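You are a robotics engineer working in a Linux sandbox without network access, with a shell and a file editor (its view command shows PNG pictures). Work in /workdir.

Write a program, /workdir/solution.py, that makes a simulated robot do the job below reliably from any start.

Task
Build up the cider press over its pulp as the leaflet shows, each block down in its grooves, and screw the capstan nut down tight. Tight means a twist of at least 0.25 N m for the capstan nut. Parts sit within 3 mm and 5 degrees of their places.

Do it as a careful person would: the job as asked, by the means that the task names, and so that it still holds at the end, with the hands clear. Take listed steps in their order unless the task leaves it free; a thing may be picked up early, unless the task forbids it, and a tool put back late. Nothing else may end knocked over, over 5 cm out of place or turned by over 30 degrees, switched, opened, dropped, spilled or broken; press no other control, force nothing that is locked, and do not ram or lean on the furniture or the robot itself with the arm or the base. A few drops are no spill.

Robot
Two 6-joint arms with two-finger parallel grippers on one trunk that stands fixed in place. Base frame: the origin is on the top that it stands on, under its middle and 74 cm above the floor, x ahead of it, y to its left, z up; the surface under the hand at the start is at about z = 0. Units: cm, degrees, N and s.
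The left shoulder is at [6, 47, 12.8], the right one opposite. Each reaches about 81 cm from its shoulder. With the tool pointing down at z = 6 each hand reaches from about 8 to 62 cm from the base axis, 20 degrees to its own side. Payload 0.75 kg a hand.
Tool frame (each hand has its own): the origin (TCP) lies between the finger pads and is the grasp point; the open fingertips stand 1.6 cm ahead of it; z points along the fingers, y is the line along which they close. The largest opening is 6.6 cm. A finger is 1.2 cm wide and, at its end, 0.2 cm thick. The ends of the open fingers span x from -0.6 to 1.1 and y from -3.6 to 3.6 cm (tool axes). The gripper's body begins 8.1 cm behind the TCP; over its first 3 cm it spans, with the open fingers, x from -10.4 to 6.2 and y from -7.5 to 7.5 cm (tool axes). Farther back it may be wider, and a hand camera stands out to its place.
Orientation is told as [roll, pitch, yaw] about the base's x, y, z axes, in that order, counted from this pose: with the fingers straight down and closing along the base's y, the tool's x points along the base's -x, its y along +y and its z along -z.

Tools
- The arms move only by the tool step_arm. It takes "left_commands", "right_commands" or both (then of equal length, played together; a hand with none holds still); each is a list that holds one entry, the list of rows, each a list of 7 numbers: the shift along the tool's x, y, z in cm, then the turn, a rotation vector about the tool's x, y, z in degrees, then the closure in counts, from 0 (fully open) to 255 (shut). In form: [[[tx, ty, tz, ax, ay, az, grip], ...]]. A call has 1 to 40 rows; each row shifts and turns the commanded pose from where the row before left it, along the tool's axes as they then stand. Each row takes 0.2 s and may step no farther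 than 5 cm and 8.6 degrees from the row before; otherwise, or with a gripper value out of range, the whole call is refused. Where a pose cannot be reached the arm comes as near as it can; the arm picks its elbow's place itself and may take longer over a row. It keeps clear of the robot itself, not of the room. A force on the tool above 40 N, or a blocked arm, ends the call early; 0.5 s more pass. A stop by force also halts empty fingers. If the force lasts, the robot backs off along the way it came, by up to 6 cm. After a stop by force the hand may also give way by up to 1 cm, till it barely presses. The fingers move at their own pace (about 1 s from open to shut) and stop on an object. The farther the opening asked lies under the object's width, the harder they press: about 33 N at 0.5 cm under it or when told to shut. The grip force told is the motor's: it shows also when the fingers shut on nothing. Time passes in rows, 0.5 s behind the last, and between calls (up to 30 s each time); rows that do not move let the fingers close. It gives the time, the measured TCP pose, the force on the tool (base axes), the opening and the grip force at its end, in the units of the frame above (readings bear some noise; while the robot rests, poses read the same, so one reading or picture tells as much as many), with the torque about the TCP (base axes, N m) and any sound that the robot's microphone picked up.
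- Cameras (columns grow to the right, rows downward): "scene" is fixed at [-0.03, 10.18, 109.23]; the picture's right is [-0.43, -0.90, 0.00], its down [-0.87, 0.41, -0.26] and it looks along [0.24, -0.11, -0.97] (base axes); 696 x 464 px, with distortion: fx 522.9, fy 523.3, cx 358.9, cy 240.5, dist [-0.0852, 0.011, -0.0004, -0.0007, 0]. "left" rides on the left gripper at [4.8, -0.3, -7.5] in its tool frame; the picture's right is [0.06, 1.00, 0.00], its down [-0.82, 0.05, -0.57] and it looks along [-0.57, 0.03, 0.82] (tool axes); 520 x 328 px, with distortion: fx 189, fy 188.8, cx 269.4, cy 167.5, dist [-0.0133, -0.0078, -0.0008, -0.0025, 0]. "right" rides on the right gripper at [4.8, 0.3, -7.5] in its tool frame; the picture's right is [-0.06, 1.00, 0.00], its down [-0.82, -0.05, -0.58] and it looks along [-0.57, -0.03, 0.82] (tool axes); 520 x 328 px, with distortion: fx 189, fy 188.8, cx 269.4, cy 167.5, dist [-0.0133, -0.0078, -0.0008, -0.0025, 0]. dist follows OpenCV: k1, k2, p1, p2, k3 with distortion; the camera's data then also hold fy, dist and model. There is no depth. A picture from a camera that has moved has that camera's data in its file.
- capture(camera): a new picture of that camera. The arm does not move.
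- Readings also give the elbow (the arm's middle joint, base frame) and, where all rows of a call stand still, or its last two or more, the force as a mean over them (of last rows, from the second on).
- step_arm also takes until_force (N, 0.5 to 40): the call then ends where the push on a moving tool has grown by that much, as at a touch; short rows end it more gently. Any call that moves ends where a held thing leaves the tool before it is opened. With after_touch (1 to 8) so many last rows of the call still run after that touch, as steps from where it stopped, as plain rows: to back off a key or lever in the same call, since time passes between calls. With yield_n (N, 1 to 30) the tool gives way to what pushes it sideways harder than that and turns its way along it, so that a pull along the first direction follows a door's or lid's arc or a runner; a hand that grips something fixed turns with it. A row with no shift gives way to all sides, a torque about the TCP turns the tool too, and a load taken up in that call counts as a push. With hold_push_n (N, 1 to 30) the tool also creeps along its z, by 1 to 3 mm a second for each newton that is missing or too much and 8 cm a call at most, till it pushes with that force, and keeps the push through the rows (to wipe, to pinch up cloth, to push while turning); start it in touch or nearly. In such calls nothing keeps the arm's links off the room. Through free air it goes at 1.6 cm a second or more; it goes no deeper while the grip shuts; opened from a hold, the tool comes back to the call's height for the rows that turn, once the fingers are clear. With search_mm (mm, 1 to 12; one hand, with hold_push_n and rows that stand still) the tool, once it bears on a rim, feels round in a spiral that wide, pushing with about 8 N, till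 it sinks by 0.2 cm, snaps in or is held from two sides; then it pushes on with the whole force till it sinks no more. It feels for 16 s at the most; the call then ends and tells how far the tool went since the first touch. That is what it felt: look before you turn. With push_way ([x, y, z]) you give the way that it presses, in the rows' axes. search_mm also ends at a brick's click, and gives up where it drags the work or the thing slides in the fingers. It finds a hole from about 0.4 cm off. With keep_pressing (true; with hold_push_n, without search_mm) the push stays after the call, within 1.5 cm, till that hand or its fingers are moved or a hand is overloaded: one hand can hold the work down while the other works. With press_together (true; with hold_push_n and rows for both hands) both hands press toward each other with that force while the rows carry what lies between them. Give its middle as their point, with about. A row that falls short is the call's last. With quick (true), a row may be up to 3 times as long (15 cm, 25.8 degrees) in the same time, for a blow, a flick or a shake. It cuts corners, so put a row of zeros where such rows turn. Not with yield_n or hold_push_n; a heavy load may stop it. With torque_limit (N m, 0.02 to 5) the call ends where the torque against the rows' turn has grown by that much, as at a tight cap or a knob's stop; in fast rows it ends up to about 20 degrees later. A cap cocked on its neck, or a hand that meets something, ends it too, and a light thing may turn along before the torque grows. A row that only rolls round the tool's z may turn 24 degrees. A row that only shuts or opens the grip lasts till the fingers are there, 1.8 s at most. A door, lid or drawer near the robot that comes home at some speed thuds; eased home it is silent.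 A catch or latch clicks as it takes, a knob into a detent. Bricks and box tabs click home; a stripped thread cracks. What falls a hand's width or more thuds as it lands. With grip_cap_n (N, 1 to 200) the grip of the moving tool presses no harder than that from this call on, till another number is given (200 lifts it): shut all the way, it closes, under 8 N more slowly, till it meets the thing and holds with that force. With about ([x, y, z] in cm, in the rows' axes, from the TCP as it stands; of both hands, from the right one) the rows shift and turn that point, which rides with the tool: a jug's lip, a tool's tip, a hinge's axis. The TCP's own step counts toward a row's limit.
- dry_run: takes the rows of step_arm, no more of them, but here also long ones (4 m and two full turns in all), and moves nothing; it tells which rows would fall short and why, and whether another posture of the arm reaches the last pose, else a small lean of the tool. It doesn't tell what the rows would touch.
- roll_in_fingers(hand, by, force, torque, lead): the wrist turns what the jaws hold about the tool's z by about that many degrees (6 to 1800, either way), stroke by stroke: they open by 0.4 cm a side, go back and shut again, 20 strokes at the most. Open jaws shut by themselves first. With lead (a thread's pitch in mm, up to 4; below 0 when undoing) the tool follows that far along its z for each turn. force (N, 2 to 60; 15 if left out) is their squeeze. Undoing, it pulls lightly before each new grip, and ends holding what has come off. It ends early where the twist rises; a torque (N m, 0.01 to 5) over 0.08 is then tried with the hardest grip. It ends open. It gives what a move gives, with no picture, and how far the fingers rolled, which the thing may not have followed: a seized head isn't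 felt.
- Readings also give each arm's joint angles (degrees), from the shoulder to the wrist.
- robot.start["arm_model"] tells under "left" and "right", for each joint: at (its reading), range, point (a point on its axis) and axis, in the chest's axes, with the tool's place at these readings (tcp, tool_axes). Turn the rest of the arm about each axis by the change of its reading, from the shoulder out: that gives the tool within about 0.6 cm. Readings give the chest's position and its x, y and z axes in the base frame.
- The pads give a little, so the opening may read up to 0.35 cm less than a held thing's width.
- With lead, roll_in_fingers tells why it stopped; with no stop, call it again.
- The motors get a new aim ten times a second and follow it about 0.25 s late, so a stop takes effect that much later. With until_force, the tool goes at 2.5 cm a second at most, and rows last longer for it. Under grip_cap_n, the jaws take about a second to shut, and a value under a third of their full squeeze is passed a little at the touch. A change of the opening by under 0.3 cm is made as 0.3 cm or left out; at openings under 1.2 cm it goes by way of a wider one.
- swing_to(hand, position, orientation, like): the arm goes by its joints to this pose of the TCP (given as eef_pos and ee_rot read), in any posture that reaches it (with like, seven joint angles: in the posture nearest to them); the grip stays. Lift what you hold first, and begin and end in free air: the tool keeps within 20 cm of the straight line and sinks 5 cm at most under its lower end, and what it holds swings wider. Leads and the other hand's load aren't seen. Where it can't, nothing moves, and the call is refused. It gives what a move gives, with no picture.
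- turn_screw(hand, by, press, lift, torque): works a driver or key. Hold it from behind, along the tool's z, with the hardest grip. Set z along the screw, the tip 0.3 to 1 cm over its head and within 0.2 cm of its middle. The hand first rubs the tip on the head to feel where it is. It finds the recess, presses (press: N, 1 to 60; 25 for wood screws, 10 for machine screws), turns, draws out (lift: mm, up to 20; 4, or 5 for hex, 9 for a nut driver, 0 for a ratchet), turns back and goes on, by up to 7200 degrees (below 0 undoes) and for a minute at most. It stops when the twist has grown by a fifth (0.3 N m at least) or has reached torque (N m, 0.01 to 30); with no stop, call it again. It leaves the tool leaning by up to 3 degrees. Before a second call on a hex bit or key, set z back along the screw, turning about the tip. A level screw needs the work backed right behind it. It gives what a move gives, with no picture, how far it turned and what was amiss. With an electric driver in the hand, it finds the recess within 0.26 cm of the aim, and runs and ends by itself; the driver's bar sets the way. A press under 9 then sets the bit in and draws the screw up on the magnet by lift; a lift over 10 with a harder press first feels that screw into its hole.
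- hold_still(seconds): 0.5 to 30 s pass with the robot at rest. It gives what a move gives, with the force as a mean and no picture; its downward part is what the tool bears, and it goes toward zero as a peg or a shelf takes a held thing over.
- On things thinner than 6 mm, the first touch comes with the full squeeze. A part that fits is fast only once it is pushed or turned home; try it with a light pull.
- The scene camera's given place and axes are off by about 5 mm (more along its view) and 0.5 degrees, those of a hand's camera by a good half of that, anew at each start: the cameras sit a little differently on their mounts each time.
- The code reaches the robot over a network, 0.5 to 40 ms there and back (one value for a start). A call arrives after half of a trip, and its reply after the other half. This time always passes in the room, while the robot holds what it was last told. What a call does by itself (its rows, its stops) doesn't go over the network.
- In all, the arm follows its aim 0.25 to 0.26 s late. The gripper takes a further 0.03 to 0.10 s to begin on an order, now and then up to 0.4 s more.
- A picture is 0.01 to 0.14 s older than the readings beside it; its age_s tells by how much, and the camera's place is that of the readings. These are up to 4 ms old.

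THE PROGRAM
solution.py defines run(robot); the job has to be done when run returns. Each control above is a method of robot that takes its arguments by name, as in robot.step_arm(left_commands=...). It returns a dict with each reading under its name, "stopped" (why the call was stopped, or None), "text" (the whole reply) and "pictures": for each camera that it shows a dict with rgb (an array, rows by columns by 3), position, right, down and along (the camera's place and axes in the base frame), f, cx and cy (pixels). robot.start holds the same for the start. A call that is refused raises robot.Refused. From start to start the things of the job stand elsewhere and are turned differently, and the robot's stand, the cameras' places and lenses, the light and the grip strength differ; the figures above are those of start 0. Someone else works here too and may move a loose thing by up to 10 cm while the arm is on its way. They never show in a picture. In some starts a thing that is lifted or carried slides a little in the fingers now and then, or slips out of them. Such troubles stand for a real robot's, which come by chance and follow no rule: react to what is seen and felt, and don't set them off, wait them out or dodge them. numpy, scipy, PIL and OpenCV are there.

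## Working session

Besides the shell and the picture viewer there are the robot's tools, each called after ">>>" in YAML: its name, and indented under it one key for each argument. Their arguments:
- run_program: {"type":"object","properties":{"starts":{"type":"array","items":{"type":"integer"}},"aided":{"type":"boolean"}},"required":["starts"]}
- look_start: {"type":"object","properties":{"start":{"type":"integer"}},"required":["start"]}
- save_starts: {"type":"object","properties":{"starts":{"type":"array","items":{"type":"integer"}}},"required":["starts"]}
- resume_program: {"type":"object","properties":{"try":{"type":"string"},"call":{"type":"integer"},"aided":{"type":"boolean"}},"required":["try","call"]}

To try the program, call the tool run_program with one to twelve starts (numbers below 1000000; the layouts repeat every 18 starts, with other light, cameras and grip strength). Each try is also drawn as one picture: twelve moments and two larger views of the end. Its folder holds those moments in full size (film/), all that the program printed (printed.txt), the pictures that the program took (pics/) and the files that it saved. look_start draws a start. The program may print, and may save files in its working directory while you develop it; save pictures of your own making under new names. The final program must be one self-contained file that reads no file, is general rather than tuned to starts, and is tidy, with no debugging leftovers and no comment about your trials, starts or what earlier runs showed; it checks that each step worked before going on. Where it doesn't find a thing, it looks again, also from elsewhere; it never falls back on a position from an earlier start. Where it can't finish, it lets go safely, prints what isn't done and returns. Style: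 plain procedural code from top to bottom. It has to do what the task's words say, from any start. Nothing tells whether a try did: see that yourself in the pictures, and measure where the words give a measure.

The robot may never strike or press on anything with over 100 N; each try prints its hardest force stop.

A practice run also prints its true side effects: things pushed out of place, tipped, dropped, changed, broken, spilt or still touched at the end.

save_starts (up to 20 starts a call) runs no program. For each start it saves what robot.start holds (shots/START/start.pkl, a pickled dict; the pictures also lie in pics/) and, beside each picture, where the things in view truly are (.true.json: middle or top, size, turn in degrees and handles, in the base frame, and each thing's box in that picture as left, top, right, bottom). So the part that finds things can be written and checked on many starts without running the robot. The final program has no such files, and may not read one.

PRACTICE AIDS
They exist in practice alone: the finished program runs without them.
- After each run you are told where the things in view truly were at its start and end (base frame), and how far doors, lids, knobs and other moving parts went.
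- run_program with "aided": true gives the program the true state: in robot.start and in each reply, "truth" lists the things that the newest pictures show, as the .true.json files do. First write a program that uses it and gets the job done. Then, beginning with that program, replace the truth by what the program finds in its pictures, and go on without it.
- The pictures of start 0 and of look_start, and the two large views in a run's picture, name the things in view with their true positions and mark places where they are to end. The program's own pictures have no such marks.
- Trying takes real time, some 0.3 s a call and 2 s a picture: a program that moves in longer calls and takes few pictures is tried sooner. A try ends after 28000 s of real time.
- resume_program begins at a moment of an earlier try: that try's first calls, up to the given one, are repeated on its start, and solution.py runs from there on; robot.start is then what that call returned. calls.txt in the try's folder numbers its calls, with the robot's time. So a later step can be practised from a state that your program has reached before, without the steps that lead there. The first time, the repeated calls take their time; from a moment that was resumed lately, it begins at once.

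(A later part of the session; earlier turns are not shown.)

>>> run_program:
  starts: [91,98,99,100,106,107,110,111,113,117,120,122]
  aided: true

```text
start 91: the program ran to its end; ended at 1179 s after 494 calls; force stops 0; side effects: none; picture: runs/027_start91/film.png
truly, at the start (base frame, cm): half plate middle [22.3, 19.5, 2.9], turned -117.0 degrees; half plate middle [39.1, 22.0, 2.9], turned -90.0 degrees; long block middle [26.5, -15.5, 2.4], turned 0.0 degrees; long block middle [45.6, -24.8, 2.4], turned 109.0 degrees; dark block middle [25.9, -30.3, 2.4], turned 89.0 degrees; dark block middle [40.0, -15.5, 2.4], turned 0.0 degrees; thrust bar middle [31.0, 35.0, 2.7], turned 0.0 degrees; brass collar middle [38.0, -30.5, 2.4], turned -90.0 degrees; capstan nut middle [20.2, -33.1, 2.3], turned -94.0 degrees; basket press middle [32.8, 0.5, 11.9], turned -90.0 degrees; cider press board middle [34.0, 0.5, 1.3], turned -90.0 degrees; cider press leaflet middle [62.9, 10.4, 13.3], turned -91.0 degrees
truly, at the end (base frame, cm): half plate middle [30.4, 0.5, 15.4], turned 90.0 degrees; half plate middle [37.6, 0.5, 15.4], turned -90.0 degrees; long block middle [34.0, -2.7, 16.3], turned 0.0 degrees; long block middle [33.9, 3.8, 16.3], turned 1.0 degrees; dark block middle [37.3, 0.4, 18.3], turned 92.0 degrees; dark block middle [30.7, 0.5, 18.3], turned -89.0 degrees; thrust bar middle [33.9, 0.4, 19.7], turned 180.0 degrees; brass collar middle [34.0, 0.5, 20.6], turned -17.0 degrees; capstan nut middle [34.0, 0.5, 22.1], turned -4.0 degrees; yellow t-shirt middle [42.8, 60.9, 3.3], its own corners (two of the hem, then the upper outer ends) [[41.3, 56.5, 0.1], [40.9, 62.0, 0.1], [40.9, 70.8, 0.1], [48.0, 56.4,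 0.1]], the middle of its top edge [43.0, 63.9, 5.7], 19% lying open
146 DROP dark block.
260 DROP thrust bar over the press.
264 the dark block lies 2.2 cm beside and 0.5 cm over its place.
493 The press is built up and the nut is tight (0.70 N m).
calls 494 cpu 510

start 98: the program ran to its end; ended at 1135 s after 460 calls; force stops 0; side effects: none; picture: runs/027_start98/film.png
truly, at the start (base frame, cm): half plate middle [17.0, 24.4, 2.6], turned -157.0 degrees; half plate middle [43.5, 21.5, 2.9], turned -170.0 degrees; long block middle [26.7, -24.6, 2.4], turned -32.0 degrees; long block middle [47.9, -27.5, 2.4], turned -110.0 degrees; dark block middle [16.6, -24.7, 1.9], turned -113.0 degrees; dark block middle [46.9, -15.0, 2.4], turned -149.0 degrees; thrust bar middle [31.0, 35.0, 2.7], turned 0.0 degrees; brass collar middle [38.0, -30.5, 2.4], turned -90.0 degrees; capstan nut middle [17.5, -35.1, 1.7], turned -17.0 degrees; basket press middle [32.8, 0.5, 11.9], turned -90.0 degrees; cider press board middle [34.0, 0.5, 1.3], turned -90.0 degrees; cider press leaflet middle [63.1, 7.2, 13.3], turned -91.0 degrees
truly, at the end (base frame, cm): half plate middle [37.6, 0.6, 15.5], turned -90.0 degrees; half plate middle [30.4, 0.5, 15.5], turned 90.0 degrees; long block middle [34.1, 3.8, 16.3], turned -180.0 degrees; long block middle [34.1, -2.8, 16.3], turned 180.0 degrees; dark block middle [37.4, 0.5, 18.3], turned 90.0 degrees; dark block middle [30.8, 0.6, 18.3], turned -90.0 degrees; thrust bar middle [34.0, 0.5, 19.7], turned 179.0 degrees; brass collar middle [34.0, 0.5, 20.6], turned -89.0 degrees; capstan nut middle [17.4, -35.1, 1.7], turned -18.0 degrees; yellow t-shirt middle [42.8, 60.9, 3.3], its own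 corners (two of the hem, then the upper outer ends) [[41.3, 56.5, 0.1], [40.9, 62.0, 0.1], [40.9, 70.8, 0.1], [48.0, 56.4, 0.1]], the middle of its top edge [43.0, 63.9, 5.7], 19% lying open
61 the long block is not where it was.
194 the dark block lies 0.2 cm beside and 0.1 cm over its place.
266 the dark block lies 0.2 cm beside and 0.0 cm over its place.
346 DROP collar.
391 the right arm was stopped: row 3 (row 3: the arm would meet the robot's body; short by 0.6
398 the right arm was stopped: row 4 (row 4: the arm would meet the robot's body; short by 0.6
405 the right arm was stopped: row 4 (row 4: the arm would meet the robot's body; short by 0.3
412 the right arm was stopped: row 3 (row 3: the arm would meet the robot's body; short by 0.4
421 the right arm was stopped: row 2 (row 2: the arm would meet the robot's body; short by 0.8
430 the right arm was stopped: row 4 (row 4: the arm would meet the robot's body; short by 0.5
439 the right arm was stopped: row 1 (row 1: the arm would meet the robot's body; short by 1.0
448 the right arm was stopped: row 1 (row 1: the arm would meet the robot's body; short by 0.4
457 the right arm was stopped: row 4 (row 4: the arm would meet the robot's body; short by 0.4
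459 Not done: a nut is not in its place, the nut is not tight.
calls 460 cpu 621

start 99: the program ran to its end; ended at 1419 s after 519 calls; force stops 0; side effects: none; picture: runs/027_start99/film.png
truly, at the start (base frame, cm): half plate middle [24.1, 19.9, 2.9], turned -141.0 degrees; half plate middle [40.7, 20.8, 2.9], turned -80.0 degrees; long block middle [16.6, -2.1, 1.0], turned -85.0 degrees; long block middle [36.4, -23.0, 2.4], turned -39.0 degrees; dark block middle [17.4, -26.8, 2.1], turned 5.0 degrees; dark block middle [51.9, -13.1, 1.0], turned 93.0 degrees; thrust bar middle [31.0, 35.0, 2.7], turned 0.0 degrees; brass collar middle [38.0, -30.5, 2.4], turned -90.0 degrees; capstan nut middle [20.0, -37.6, 2.3], turned 176.0 degrees; basket press middle [32.8, 0.5, 11.9], turned -90.0 degrees; cider press board middle [34.0, 0.5, 1.3], turned -90.0 degrees; cider press leaflet middle [63.4, 1.5, 13.3], turned -91.0 degrees
truly, at the end (base frame, cm): half plate middle [37.6, 0.5, 15.4], turned -90.0 degrees; half plate middle [30.3, 0.6, 15.4], turned 90.0 degrees; long block middle [34.1, 3.8, 16.3], turned 180.0 degrees; long block middle [34.1, -2.7, 16.3], turned 180.0 degrees; dark block middle [37.3, 0.4, 18.3], turned 90.0 degrees; dark block middle [30.8, 0.4, 18.3], turned 90.0 degrees; thrust bar middle [34.0, 0.4, 19.7], turned -180.0 degrees; brass collar middle [34.0, 0.4, 20.6], turned 74.0 degrees; capstan nut middle [34.0, 0.5, 22.1], turned -88.0 degrees; yellow t-shirt middle [42.8, 60.9, 3.3], its own corners (two of the hem, then the upper outer ends) [[41.3, 56.5, 0.1], [40.9, 62.0, 0.1], [40.9, 70.8, 0.1], [48.0, 56.4, 0.1]], the middle of its top edge [43.0, 63.9, 5.7], 19% lying open
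19 DROP half plate over the press.
314 the right hand is held back.
370 DROP nut.
518 The press is built up and the nut is tight (0.65 N m).
calls 519 cpu 707

start 100: the program ran to its end; ended at 1187 s after 489 calls; force stops 0; side effects: none; picture: runs/027_start100/film.png
truly, at the start (base frame, cm): half plate middle [18.3, 22.6, 2.7], turned -105.0 degrees; half plate middle [42.6, 14.9, 2.9], turned 56.0 degrees; long block middle [20.0, -20.8, 2.4], turned -145.0 degrees; long block middle [43.5, -28.3, 2.4], turned -15.0 degrees; dark block middle [24.8, -33.0, 2.4], turned -95.0 degrees; dark block middle [39.5, -18.8, 2.4], turned -27.0 degrees; thrust bar middle [31.0, 30.0, 2.7], turned 0.0 degrees; brass collar middle [38.0, -35.5, 2.4], turned -90.0 degrees; capstan nut middle [17.4, -35.7, 1.7], turned -61.0 degrees; yellow t-shirt middle [42.8, 55.9, 3.3], its own corners (two of the hem, then the upper outer ends) [[41.3, 51.5, 0.1], [40.9, 57.0, 0.1], [40.9, 65.8, 0.1], [48.0, 51.4, 0.1]], the middle of its top edge [43.0, 58.9, 5.7], 19% lying open; basket press middle [32.8, -4.5, 11.9], turned -90.0 degrees; cider press board middle [34.0, -4.5, 1.3], turned -90.0 degrees; cider press leaflet middle [62.2, -10.8, 13.3], turned -92.0 degrees
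truly, at the end (base frame, cm): half plate middle [30.2, -4.4, 15.5], turned 89.0 degrees; half plate middle [37.6, -4.5, 15.4], turned -90.0 degrees; long block middle [34.0, -1.2, 16.3], turned 179.0 degrees; long block middle [34.0, -7.8, 16.3], turned 0.0 degrees; dark block middle [37.3, -4.5, 18.3], turned -90.0 degrees; dark block middle [30.8, -4.4, 18.3], turned -90.0 degrees; thrust bar middle [34.0, -4.5, 19.7], turned -180.0 degrees; brass collar middle [34.0, -4.6, 20.6], turned -70.0 degrees; capstan nut middle [34.0, -4.5, 22.1], turned 53.0 degrees; yellow t-shirt middle [42.8, 55.9, 3.3], its own corners (two of the hem, then the upper outer ends) [[41.3, 51.5, 0.1], [40.9, 57.0, 0.1], [40.9, 65.8, 0.1], [48.0, 51.4, 0.1]], the middle of its top edge [43.0, 58.9, 5.7], 19% lying open
92 DROP long block over the press.
256 DROP collar.
309 the nut slipped out of the right hand.
332 the fingers shut to 4.73 cm on the nut.
488 The press is built up and the nut is tight (0.66 N m).
calls 489 cpu 524

start 106: the program ran to its end; ended at 1490 s after 551 calls; force stops 0; side effects: none; picture: runs/027_start106/film.png
truly, at the start (base frame, cm): half plate middle [12.3, 22.5, 2.6], turned -71.0 degrees; half plate middle [37.2, 18.1, 2.9], turned 15.0 degrees; long block middle [17.5, -12.9, 2.4], turned 7.0 degrees; long block middle [39.9, -27.4, 2.4], turned -71.0 degrees; dark block middle [19.2, -20.9, 2.4], turned 67.0 degrees; dark block middle [43.0, 0.5, 2.4], turned -71.0 degrees; thrust bar middle [26.0, 35.0, 2.7], turned 0.0 degrees; brass collar middle [33.0, -30.5, 2.4], turned -90.0 degrees; capstan nut middle [20.6, -36.7, 2.3], turned -134.0 degrees; basket press middle [27.8, 0.5, 11.9], turned -90.0 degrees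; cider press board middle [29.0, 0.5, 1.3], turned -90.0 degrees; cider press leaflet middle [58.9, -2.4, 13.3], turned -91.0 degrees
truly, at the end (base frame, cm): half plate middle [25.4, 0.4, 15.4], turned 90.0 degrees; half plate middle [32.7, 0.6, 15.4], turned -90.0 degrees; long block middle [29.1, -2.8, 16.3], turned 1.0 degrees; long block middle [29.0, 3.8, 16.3], turned -179.0 degrees; dark block middle [32.4, 0.5, 18.3], turned 90.0 degrees; dark block middle [25.8, 0.5, 18.3], turned 90.0 degrees; thrust bar middle [29.1, 0.4, 19.7], turned 180.0 degrees; brass collar middle [29.0, 0.6, 20.6], turned 174.0 degrees; capstan nut middle [29.0, 0.5, 22.1], turned 56.0 degrees; yellow t-shirt middle [37.8, 60.9, 3.3], its own corners (two of the hem, then the upper outer ends) [[36.3, 56.5, 0.1], [35.9, 62.0, 0.1], [35.9, 70.8, 0.1], [43.0, 56.4, 0.1]], the middle of its top edge [38.0, 63.9, 5.7], 19% lying open
75 DROP long block over the press.
133 the right hand has no room to watch the press.
220 the dark block slipped out of the right hand.
252 the left hand has no room to watch the press.
379 DROP collar.
550 The press is built up and the nut is tight (0.63 N m).
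calls 551 cpu 754

start 107: the program ran to its end; ended at 1009 s after 430 calls; force stops 0; side effects: none; picture: runs/027_start107/film.png
truly, at the start (base frame, cm): half plate middle [16.4, 24.2, 2.5], turned 165.0 degrees; half plate middle [38.6, 16.4, 2.9], turned 10.0 degrees; long block middle [17.4, -16.9, 2.1], turned 143.0 degrees; long block middle [45.7, -25.1, 2.4], turned 129.0 degrees; dark block middle [17.3, -25.7, 2.1], turned 139.0 degrees; dark block middle [45.3, -16.0, 2.4], turned -152.0 degrees; thrust bar middle [31.0, 35.0, 2.7], turned 0.0 degrees; brass collar middle [38.0, -30.5, 2.4], turned -90.0 degrees; capstan nut middle [24.1, -37.1, 2.3], turned 174.0 degrees; basket press middle [32.8, 0.5, 11.9], turned -90.0 degrees; cider press board middle [34.0, 0.5, 1.3], turned -90.0 degrees; cider press leaflet middle [63.2, -1.2, 13.3], turned -90.0 degrees
truly, at the end (base frame, cm): half plate middle [37.6, 0.6, 15.4], turned -90.0 degrees; half plate middle [30.5, 0.6, 15.4], turned 90.0 degrees; long block middle [34.0, 3.9, 16.3], turned 0.0 degrees; long block middle [34.1, -2.7, 16.3], turned 1.0 degrees; dark block middle [30.7, 0.5, 18.3], turned -90.0 degrees; dark block middle [37.4, 0.6, 18.3], turned -89.0 degrees; thrust bar middle [34.1, 0.5, 19.7], turned -179.0 degrees; brass collar middle [34.0, 0.5, 20.6], turned 138.0 degrees; capstan nut middle [34.0, 0.5, 22.1], turned 152.0 degrees; yellow t-shirt middle [42.8, 60.9, 3.3], its own corners (two of the hem, then the upper outer ends) [[41.3, 56.5, 0.1], [40.9, 62.0, 0.1], [40.9, 70.8, 0.1], [48.0, 56.4, 0.1]], the middle of its top edge [43.0, 63.9, 5.7], 19% lying open
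20 DROP half plate.
302 DROP nut over the press.
429 The press is built up and the nut is tight (0.62 N m).
calls 430 cpu 415

start 110: the program ran to its end; ended at 1038 s after 465 calls; force stops 0; side effects: none; picture: runs/027_start110/film.png
truly, at the start (base frame, cm): half plate middle [21.5, 23.1, 2.9], turned -116.0 degrees; half plate middle [39.2, 22.0, 2.9], turned -90.0 degrees; long block middle [24.8, -14.1, 2.4], turned -9.0 degrees; long block middle [46.7, -25.4, 2.4], turned -18.0 degrees; dark block middle [24.4, -30.2, 2.4], turned -70.0 degrees; dark block middle [41.7, -15.2, 2.4], turned 136.0 degrees; thrust bar middle [31.0, 35.0, 2.7], turned 0.0 degrees; brass collar middle [38.0, -30.5, 2.4], turned -90.0 degrees; capstan nut middle [26.2, -41.2, 1.7], turned 64.0 degrees; basket press middle [32.8, 0.5, 11.9], turned -90.0 degrees; cider press board middle [34.0, 0.5, 1.3], turned -90.0 degrees; cider press leaflet middle [63.0, 10.9, 13.3], turned -92.0 degrees
truly, at the end (base frame, cm): half plate middle [37.7, 0.5, 15.5], turned -91.0 degrees; half plate middle [30.3, 0.6, 15.4], turned 90.0 degrees; long block middle [34.0, -2.7, 16.3], turned -1.0 degrees; long block middle [34.0, 3.9, 16.3], turned 179.0 degrees; dark block middle [30.7, 0.5, 18.3], turned 90.0 degrees; dark block middle [37.3, 0.5, 18.3], turned 90.0 degrees; thrust bar middle [34.1, 0.5, 19.7], turned -1.0 degrees; brass collar middle [34.0, 0.4, 20.6], turned 134.0 degrees; capstan nut middle [34.0, 0.5, 22.1], turned -167.0 degrees; yellow t-shirt middle [42.8, 60.9, 3.3], its own corners (two of the hem, then the upper outer ends) [[41.3, 56.5, 0.1], [40.9, 62.0, 0.1], [40.9, 70.8, 0.1], [48.0, 56.4, 0.1]], the middle of its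 top edge [43.0, 63.9, 5.7], 19% lying open
218 DROP thrust bar over the press.
222 the dark block lies 0.3 cm beside and -0.0 cm over its place.
464 The press is built up and the nut is tight (0.60 N m).
calls 465 cpu 426

start 111: the program ran to its end; ended at 1136 s after 458 calls; force stops 0; side effects: none; picture: runs/027_start111/film.png
truly, at the start (base frame, cm): half plate middle [20.2, 20.7, 2.9], turned 158.0 degrees; half plate middle [41.7, 19.7, 2.9], turned -113.0 degrees; long block middle [16.0, 1.3, 1.0], turned 94.0 degrees; long block middle [44.4, -26.2, 2.4], turned 90.0 degrees; dark block middle [26.5, -22.0, 2.4], turned 0.0 degrees; dark block middle [47.3, -7.7, 2.4], turned 104.0 degrees; thrust bar middle [31.0, 35.0, 2.7], turned 0.0 degrees; brass collar middle [38.0, -30.5, 2.4], turned -90.0 degrees; capstan nut middle [23.8, -33.3, 2.3], turned 61.0 degrees; basket press middle [32.8, 0.5, 11.9], turned -90.0 degrees; cider press board middle [34.0, 0.5, 1.3], turned -90.0 degrees; cider press leaflet middle [62.2, 11.5, 13.3], turned -90.0 degrees
truly, at the end (base frame, cm): half plate middle [37.7, 0.5, 15.5], turned -90.0 degrees; half plate middle [30.5, 0.5, 15.4], turned 90.0 degrees; long block middle [34.1, 3.8, 16.3], turned 0.0 degrees; long block middle [34.2, -2.8, 16.3], turned 0.0 degrees; dark block middle [30.8, 0.4, 18.3], turned 91.0 degrees; dark block middle [37.5, 0.4, 18.3], turned 90.0 degrees; thrust bar middle [34.1, 0.4, 19.7], turned 0.0 degrees; brass collar middle [34.1, 0.3, 20.6], turned 11.0 degrees; capstan nut middle [34.1, 0.4, 22.1], turned 121.0 degrees; yellow t-shirt middle [42.8, 60.9, 3.3], its own corners (two of the hem, then the upper outer ends) [[41.3, 56.5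, 0.1], [40.9, 62.0, 0.1], [40.9, 70.8, 0.1], [48.0, 56.4, 0.1]], the middle of its top edge [43.0, 63.9, 5.7], 19% lying open
18 DROP half plate.
258 DROP thrust bar.
457 The press is built up and the nut is tight (0.64 N m).
calls 458 cpu 512

start 113: the program ran to its end; ended at 966 s after 417 calls; force stops 0; side effects: none; picture: runs/027_start113/film.png
truly, at the start (base frame, cm): half plate middle [22.0, 20.5, 2.9], turned -31.0 degrees; half plate middle [39.2, 22.0, 2.9], turned -90.0 degrees; long block middle [17.6, -33.5, 1.3], turned 88.0 degrees; long block middle [37.2, -38.3, 2.4], turned 140.0 degrees; dark block middle [26.0, -43.4, 1.0], turned 10.0 degrees; dark block middle [45.4, -21.0, 2.4], turned 156.0 degrees; thrust bar middle [31.0, 35.0, 2.7], turned 0.0 degrees; brass collar middle [38.0, -30.5, 2.4], turned -90.0 degrees; capstan nut middle [24.4, -28.9, 2.3], turned 77.0 degrees; yellow t-shirt middle [42.8, 60.9, 3.3], its own corners (two of the hem, then the upper outer ends) [[41.3, 56.5, 0.1], [40.9, 62.0, 0.1], [40.9, 70.8, 0.1], [48.0, 56.4, 0.1]], the middle of its top edge [43.0, 63.9, 5.7], 19% lying open; basket press middle [32.8, 0.5, 11.9], turned -90.0 degrees; cider press board middle [34.0, 0.5, 1.3], turned -90.0 degrees
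truly, at the end (base frame, cm): half plate middle [30.4, 0.6, 15.4], turned 90.0 degrees; half plate middle [37.6, 0.6, 15.4], turned -90.0 degrees; long block middle [34.0, 3.9, 16.3], turned -180.0 degrees; long block middle [34.0, -2.7, 16.3], turned 0.0 degrees; dark block middle [37.4, 0.4, 18.3], turned 90.0 degrees; dark block middle [30.8, 0.6, 18.3], turned -90.0 degrees; thrust bar middle [34.0, 0.5, 19.7], turned 179.0 degrees; brass collar middle [34.1, 0.4, 20.6], turned -134.0 degrees; capstan nut middle [34.0, 0.5, 22.1], turned 25.0 degrees; yellow t-shirt middle [42.8, 60.9, 3.3], its own corners (two of the hem, then the upper outer ends) [[41.3, 56.5, 0.1], [40.9, 62.0, 0.1], [40.9, 70.8, 0.1], [48.0, 56.4, 0.1]], the middle of its top edge [43.0, 63.9, 5.7], 19% lying open
224 DROP thrust bar.
416 The press is built up and the nut is tight (0.66 N m).
calls 417 cpu 383

start 117: the program ran to its end; ended at 1772 s after 588 calls; force stops 0; side effects: none; picture: runs/027_start117/film.png
truly, at the start (base frame, cm): half plate middle [24.1, 19.9, 2.9], turned -141.0 degrees; half plate middle [40.7, 20.8, 2.9], turned -80.0 degrees; long block middle [16.6, -2.1, 1.0], turned -85.0 degrees; long block middle [36.4, -23.0, 2.4], turned -39.0 degrees; dark block middle [17.4, -26.8, 2.1], turned 5.0 degrees; dark block middle [51.9, -13.1, 1.0], turned 93.0 degrees; thrust bar middle [31.0, 35.0, 2.7], turned 0.0 degrees; brass collar middle [38.0, -30.5, 2.4], turned -90.0 degrees; capstan nut middle [20.0, -37.6, 2.3], turned 176.0 degrees; basket press middle [32.8, 0.5, 11.9], turned -90.0 degrees; cider press board middle [34.0, 0.5, 1.3], turned -90.0 degrees; cider press leaflet middle [63.4, 1.5, 13.3], turned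 -91.0 degrees
truly, at the end (base frame, cm): half plate middle [30.4, 0.4, 15.5], turned 90.0 degrees; half plate middle [37.6, 0.5, 15.5], turned -90.0 degrees; long block middle [34.0, 3.7, 16.3], turned 0.0 degrees; long block middle [34.0, -2.9, 16.3], turned -179.0 degrees; dark block middle [37.3, 0.5, 18.3], turned 90.0 degrees; dark block middle [30.7, 0.6, 18.3], turned 90.0 degrees; thrust bar middle [34.0, 0.6, 19.7], turned -1.0 degrees; brass collar middle [34.9, -5.9, 15.8], turned -106.0 degrees; capstan nut middle [20.0, -37.6, 2.3], turned 176.0 degrees; yellow t-shirt middle [42.8, 60.9, 3.3], its own corners (two of the hem, then the upper outer ends) [[41.3, 56.5, 0.1], [40.9, 62.0, 0.1], [40.9, 70.8, 0.1], [48.0, 56.4, 0.1]], the middle of its top edge [43.0, 63.9, 5.7], 19% lying open
145 DROP dark block.
325 DROP collar over the press.
358 no collar is to be seen.
391 no collar is to be seen.
423 no collar is to be seen.
456 no collar is to be seen.
488 no collar is to be seen.
521 no collar is to be seen.
553 no collar is to be seen.
585 no collar is to be seen.
587 Not done: a collar is not in its place, a nut is not in its place, the nut is not tight.
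calls 588 cpu 799

start 120: the program ran to its end; ended at 1372 s after 570 calls; force stops 0; side effects: none; picture: runs/027_start120/film.png
truly, at the start (base frame, cm): half plate middle [20.5, 23.7, 2.9], turned 138.0 degrees; half plate middle [41.6, 22.7, 2.9], turned 4.0 degrees; long block middle [23.3, -18.0, 2.4], turned 104.0 degrees; long block middle [47.3, -25.4, 2.4], turned -134.0 degrees; dark block middle [17.5, 1.9, 1.3], turned 93.0 degrees; dark block middle [33.3, -18.5, 2.4], turned -63.0 degrees; thrust bar middle [31.0, 35.0, 2.7], turned 0.0 degrees; brass collar middle [38.0, -30.5, 2.4], turned -90.0 degrees; capstan nut middle [17.5, -32.6, 1.7], turned -158.0 degrees; basket press middle [32.8, 0.5, 11.9], turned -90.0 degrees; cider press board middle [34.0, 0.5, 1.3], turned -90.0 degrees; cider press leaflet middle [61.9, 3.6, 13.3], turned -93.0 degrees
truly, at the end (base frame, cm): half plate middle [30.4, 0.5, 15.4], turned 90.0 degrees; half plate middle [37.6, 0.5, 15.4], turned -90.0 degrees; long block middle [34.1, -2.8, 16.3], turned 0.0 degrees; long block middle [34.0, 3.8, 16.3], turned 180.0 degrees; dark block middle [37.3, 0.5, 18.3], turned 90.0 degrees; dark block middle [30.8, 0.5, 18.3], turned 90.0 degrees; thrust bar middle [34.1, 0.4, 19.7], turned 180.0 degrees; brass collar middle [34.0, 0.6, 20.6], turned -165.0 degrees; capstan nut middle [34.0, 0.5, 22.1], turned 27.0 degrees; yellow t-shirt middle [42.8, 60.9, 3.3], its own corners (two of the hem, then the upper outer ends) [[41.3, 56.5, 0.1], [40.9, 62.0, 0.1], [40.9, 70.8, 0.1], [48.0, 56.4, 0.1]], the middle of its top edge [43.0, 63.9, 5.7], 19% lying open
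61 the half plate slipped out of the left hand.
169 DROP dark block over the press.
287 DROP thrust bar.
569 The press is built up and the nut is tight (0.64 N m).
calls 570 cpu 606

start 122: the program ran to its end; ended at 1062 s after 426 calls; force stops 0; side effects: none; picture: runs/027_start122/film.png
truly, at the start (base frame, cm): half plate middle [18.8, 23.0, 2.8], turned -28.0 degrees; half plate middle [44.7, 21.2, 2.9], turned -115.0 degrees; long block middle [15.7, -14.0, 1.0], turned 99.0 degrees; long block middle [46.3, -27.1, 2.4], turned -73.0 degrees; dark block middle [26.5, -25.2, 2.4], turned -24.0 degrees; dark block middle [46.0, -14.0, 2.4], turned 159.0 degrees; thrust bar middle [31.0, 35.0, 2.7], turned 0.0 degrees; brass collar middle [38.0, -30.5, 2.4], turned -90.0 degrees; capstan nut middle [24.9, -36.7, 2.3], turned 71.0 degrees; basket press middle [32.8, 0.5, 11.9], turned -90.0 degrees; cider press board middle [34.0, 0.5, 1.3], turned -90.0 degrees; cider press leaflet middle [64.4, -5.5, 13.3], turned -93.0 degrees
truly, at the end (base frame, cm): half plate middle [30.3, 0.4, 15.5], turned 90.0 degrees; half plate middle [37.6, 0.5, 15.4], turned -90.0 degrees; long block middle [34.1, 3.8, 16.3], turned 0.0 degrees; long block middle [34.1, -2.8, 16.3], turned -179.0 degrees; dark block middle [30.9, 0.4, 18.3], turned 90.0 degrees; dark block middle [37.4, 0.5, 18.3], turned 90.0 degrees; thrust bar middle [34.1, 0.5, 19.7], turned -180.0 degrees; brass collar middle [34.1, 0.4, 20.6], turned -166.0 degrees; capstan nut middle [34.0, 0.5, 22.1], turned -155.0 degrees; yellow t-shirt middle [42.8, 60.9, 3.3], its own corners (two of the hem, then the upper outer ends) [[41.3, 56.5, 0.1], [40.9, 62.0, 0.1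], [40.9, 70.8, 0.1], [48.0, 56.4, 0.1]], the middle of its top edge [43.0, 63.9, 5.7], 19% lying open
197 DROP thrust bar.
425 The press is built up and the nut is tight (0.63 N m).
calls 426 cpu 460
```

```bash
cd /workdir/dev; export OPENBLAS_NUM_THREADS=1; python3 e1.py 027; python3 c16.py 027; python3 rl.py 027:98 | tail -60
```

```text
00 @487 h0.19 h0.07 l0.00 l0.00 d0.00 d0.14 t0.00 c0.10 n0.00 press [32.8, -4.5, 11.9] -90.0
06 @549 h0.12 h0.12 l0.10 l0.00 d0.10 d0.10 t0.14 c0.10 n0.00 press [27.8, 0.5, 11.9] -90.0
07 @428 h0.12 h0.19 l0.10 l0.14 d0.00 d0.14 t0.10 c0.00 n0.00 press [32.8, 0.5, 11.9] -90.0
10 @463 h0.07 h0.12 l0.10 l0.10 d0.00 d0.00 t0.10 c0.10 n0.00 press [32.8, 0.5, 11.9] -90.0
11 @456 h0.12 h0.12 l0.10 l0.14 d0.00 d0.10 t0.00 c0.10 n0.00 press [32.9, 0.4, 11.9] -90.0
13 @415 h0.12 h0.12 l0.10 l0.10 d0.14 d0.14 t0.00 c0.14 n0.00 press [32.8, 0.5, 11.9] -90.0
17 not all nine in view/placed
20 @568 h0.07 h0.07 l0.10 l0.00 d0.00 d0.10 t0.14 c0.10 n0.00 press [32.8, 0.5, 11.9] -90.0
22 @424 h0.12 h0.07 l0.10 l0.10 d0.22 d0.10 t0.10 c0.14 n0.00 press [32.8, 0.5, 11.9] -90.0
91 @492 h0.07 h0.07 l0.10 l0.10 d0.10/2 d0.00 t0.14 c0.00 n0.00 press [32.8, 0.5, 11.9] -90.0
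98 not all nine in view/placed
99 @517 h0.07 h0.12 l0.10 l0.14 d0.10 d0.14 t0.10 c0.10 n0.00 press [32.8, 0.5, 11.9] -90.0
art100 r lean3 0.1>0.2 0.2>0.2 0.2>0.0 0.2>0.2 0.1>0.2 0.1>0.2 0.1>0.1 0.2>0.1 0.1>0.2
   tight 9 steps loc [-0.2  0.1]>[-0.2  0.1] z1.2 tw-0.01>0.66 op4.01 tilt0 nut-20 pyaw0
art106 l lean4 0.3>0.2 0.1>0.2 0.1>0.3 0.1>0.2 0.2>0.1 0.1>0.1 0.2>0.1 0.1>0.1 0.4>0.5
   tight 7 steps loc [-0.3  0.3]>[-0.3  0.3] z1.4 tw-0.05>0.63 op4.03 tilt0 nut-14 pyaw0
art107 l lean11 0.1>0.2 0.1>0.2 0.1>0.2 0.2>0.2 0.0>0.2 0.1>0.1 0.1>0.1 0.2>0.1 0.1>0.3
   tight 6 steps loc [-0.3 -0.1]>[-0.4 -0. ] z1.5 tw-0.02>0.62 op4.10 tilt0 nut-11 pyaw0
art110 l lean11 0.1>0.4 0.0>0.1 0.2>0.2 0.2>0.1 0.0>0.3 0.1>0.2 0.1>0.3 0.1>0.2 0.1>0.5
   tight 13 steps loc [-0.1 -0.3]>[-0.3 -0.1] z1.5 tw0.01>0.04 op3.89 tilt0 nut-38 pyaw0
   tight 8 steps loc [-0.4  0.3]>[-0.3  0.2] z1.0 tw-0.00>0.60 op4.03 tilt0 nut-19 pyaw0
art111 l lean12 0.0>0.2 0.2>0.2 0.1>0.4 0.1>0.2 0.1>0.4 0.1>0.1 0.2>0.2 0.1>0.2 0.1>0.5
   tight 1 steps loc [-0.1  0.2]>[-0.1  0.1] z1.3 tw0.03>0.05 op3.86 tilt0 nut-6 pyaw0
   tight 11 steps loc [-0.5  0.1]>[-0.5  0.3] z1.2 tw-0.02>0.64 op3.93 tilt0 nut-27 pyaw0
art113 l lean9 0.1>0.2 0.2>0.1 0.2>0.2 0.1>0.0 0.2>0.2 0.1>0.1 0.1>0.1 0.1>0.1 0.2>0.4
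   tight 1 steps loc [0.  0.2]>[0.1 0.1] z1.0 tw0.08>0.03 op3.89 tilt0 nut-5 pyaw0
   tight 8 steps loc [-0.3  0.3]>[-0.2  0.3] z0.9 tw-0.01>0.66 op4.00 tilt0 nut-18 pyaw0
art120 l lean10 0.1>0.2 0.1>0.2 0.1>0.2 0.1>0.0 0.1>0.0 0.1>0.1 0.3>0.4 0.3>0.3 0.2>0.1
   tight 13 steps loc [-0.1 -0.2]>[-0.2 -0.2] z1.5 tw-0.05>0.10 op3.89 tilt0 nut-36 pyaw0
   tight 8 steps loc [-0.  -0.1]>[ 0.  -0.2] z0.9 tw-0.03>0.64 op4.08 tilt0 nut-17 pyaw0
art122 l lean10 0.2>0.2 0.2>0.2 0.2>0.2 0.1>0.1 0.0>0.1 0.0>0.2 0.0>0.2 0.4>0.4 0.2>0.6
   tight 1 steps loc [0.  0.2]>[0.2 0.2] z1.2 tw0.09>0.01 op3.88 tilt0 nut-11 pyaw0
   tight 7 steps loc [-0.4  0.4]>[-0.4  0.4] z1.1 tw0.01>0.63 op4.00 tilt0 nut-12 pyaw0
tart91 l lean11 0.2>0.3 0.1>0.2 0.1>0.2 0.2>0.4 0.1>0.2 0.2>0.2 0.1>0.2 0.1>0.5 0.2>0.1
   tight 7 steps loc [-0.4  0.3]>[-0.2  0.2] z1.3 tw-0.01>0.51 op4.05 tilt0 nut-15 pyaw0
   tight 3 steps loc [-0.   0.1]>[0.  0.1] z1.5 tw0.02>0.70 op4.00 tilt0 nut0 pyaw0
tart99 l lean10 0.1>0.3 0.3>0.4 0.2>0.1 0.2>0.1 0.3>0.3 0.3>0.4 0.2>0.2 0.1>0.3
   tight 8 steps loc [-0.2  0.3]>[-0.1  0.2] z0.9 tw-0.05>0.65 op4.03 tilt0 nut-17 pyaw0
== 027_start98
 find_pre@1 take_pos@4
 approach@8 take@10 lift@14 regard_l@15 insert(L half plate)@16 0.09/0.25 look@29 -> 0.12/-0.00
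 approach@31 take@33 lift@38 regard_l@39 insert(L half plate)@40 0.09/0.13 look@56 -> 0.10/-0.03
 approach@58 take@60
!! Trying again, since the long block is not where it was.
 inspect@62 -> 0.11/-0.02 -> 0.11/0.01
 approach@68 take@70 lift@74 regard_l@75 insert(R long block)@76 0.01/0.03 look@91 -> 0.05/0.04
 approach@93 take@97 lift@101 regard_l@102 set_down(R long block)@103
 approach@112 take@114 lift@118 regard_l@119 set_down(R long block)@120
 approach@129 take@131 lift@135 regard_l@136 insert(R long block)@137 0.05/-0.01 look@152 -> 0.05/-0.02
 approach@154 take@156 lift@160 regard_l@161 insert(R dark block)@162 0.11/0.01 0.09/0.04 look@193
!! Trying again, since the dark block lies 0.2 cm beside and 0.1 cm over its place.
 -> 0.19/0.05 inspect@195 -> 0.13/0.02 -> 0.13/0.05
 approach@199 take@201 lift@205 regard_l@206 insert(L dark block)@207 0.25/0.16 0.01/-0.01 look@233 -> 0.10/-0.01
 approach@235 take@239 lift@243 regard_l@244 insert(R dark block)@245 0.07/0.07 look@265
!! Trying again, since the dark block lies 0.2 cm beside and 0.0 cm over its place.
 -> 0.20/0.04 inspect@267 -> 0.18/0.03 -> 0.17/0.04 -> 0.12/-0.00
 approach@273 take@275 lift@279 regard_l@280 insert(R dark block)@281 0.06/-0.00 look@295 -> 0.08/-0.03
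 approach@297 take@299 lift@305 regard_l@306 insert(L thrust bar)@307 0.06/0.68 0.14/0.17 0.08/0.05 look@334 -> 0.05/0.06
 approach@336 take@338 lift@342 regard_l@343
!! Trying again, since DROP collar.
 inspect@347 -> 0.02/0.01
 approach@353 take@357 lift@369 regard_l@370 insert(R collar)@371 0.11/-0.09 look@387 -> 0.09/-0.00
 approach@389 take@391
!! Trying again, since the right arm was stopped: row 3 (row 3: the arm would meet the robot's body; short by 0.6 cm and 0.0 degrees).
 inspect@392 -> 0.11/-0.02
 approach@396 take@398
!! Trying again, since the right arm was stopped: row 4 (row 4: the arm would meet the robot's body; short by 0.6 cm and 0.0 degrees).
 inspect@399 -> 0.16/-0.02
 approach@403 take@405
!! Trying again, since the right arm was stopped: row 4 (row 4: the arm would meet the robot's body; short by 0.3 cm and 0.0 degrees).
 inspect@406 -> 0.09/-0.04
 approach@410 take@412
!! Trying again, since the right arm was stopped: row 3 (row 3: the arm would meet the robot's body; short by 0.4 cm and 0.0 degrees).
 inspect@413 -> 0.09/-0.02
 approach@419 take@421
!! Trying again, since the right arm was stopped: row 2 (row 2: the arm would meet the robot's body; short by 0.8 cm and 0.0 degrees).
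 inspect@422 -> 0.10/-0.02
 approach@428 take@430
!! Trying again, since the right arm was stopped: row 4 (row 4: the arm would meet the robot's body; short by 0.5 cm and 0.0 degrees).
 inspect@431 -> 0.07/-0.02
 approach@437 take@439
!! Trying again, since the right arm was stopped: row 1 (row 1: the arm would meet the robot's body; short by 1.0 cm and 1.0 degrees).
 inspect@440 -> 0.09/-0.03
 approach@446 take@448
!! Trying again, since the right arm was stopped: row 1 (row 1: the arm would meet the robot's body; short by 0.4 cm and 1.0 degrees).
 inspect@449 -> 0.06/-0.03
 approach@455 take@457
!! Trying again, since the right arm was stopped: row 4 (row 4: the arm would meet the robot's body; short by 0.4 cm and 0.0 degrees).
 leave@458
!! Not done: a nut is not in its place, the nut is not tight.
 @460
```

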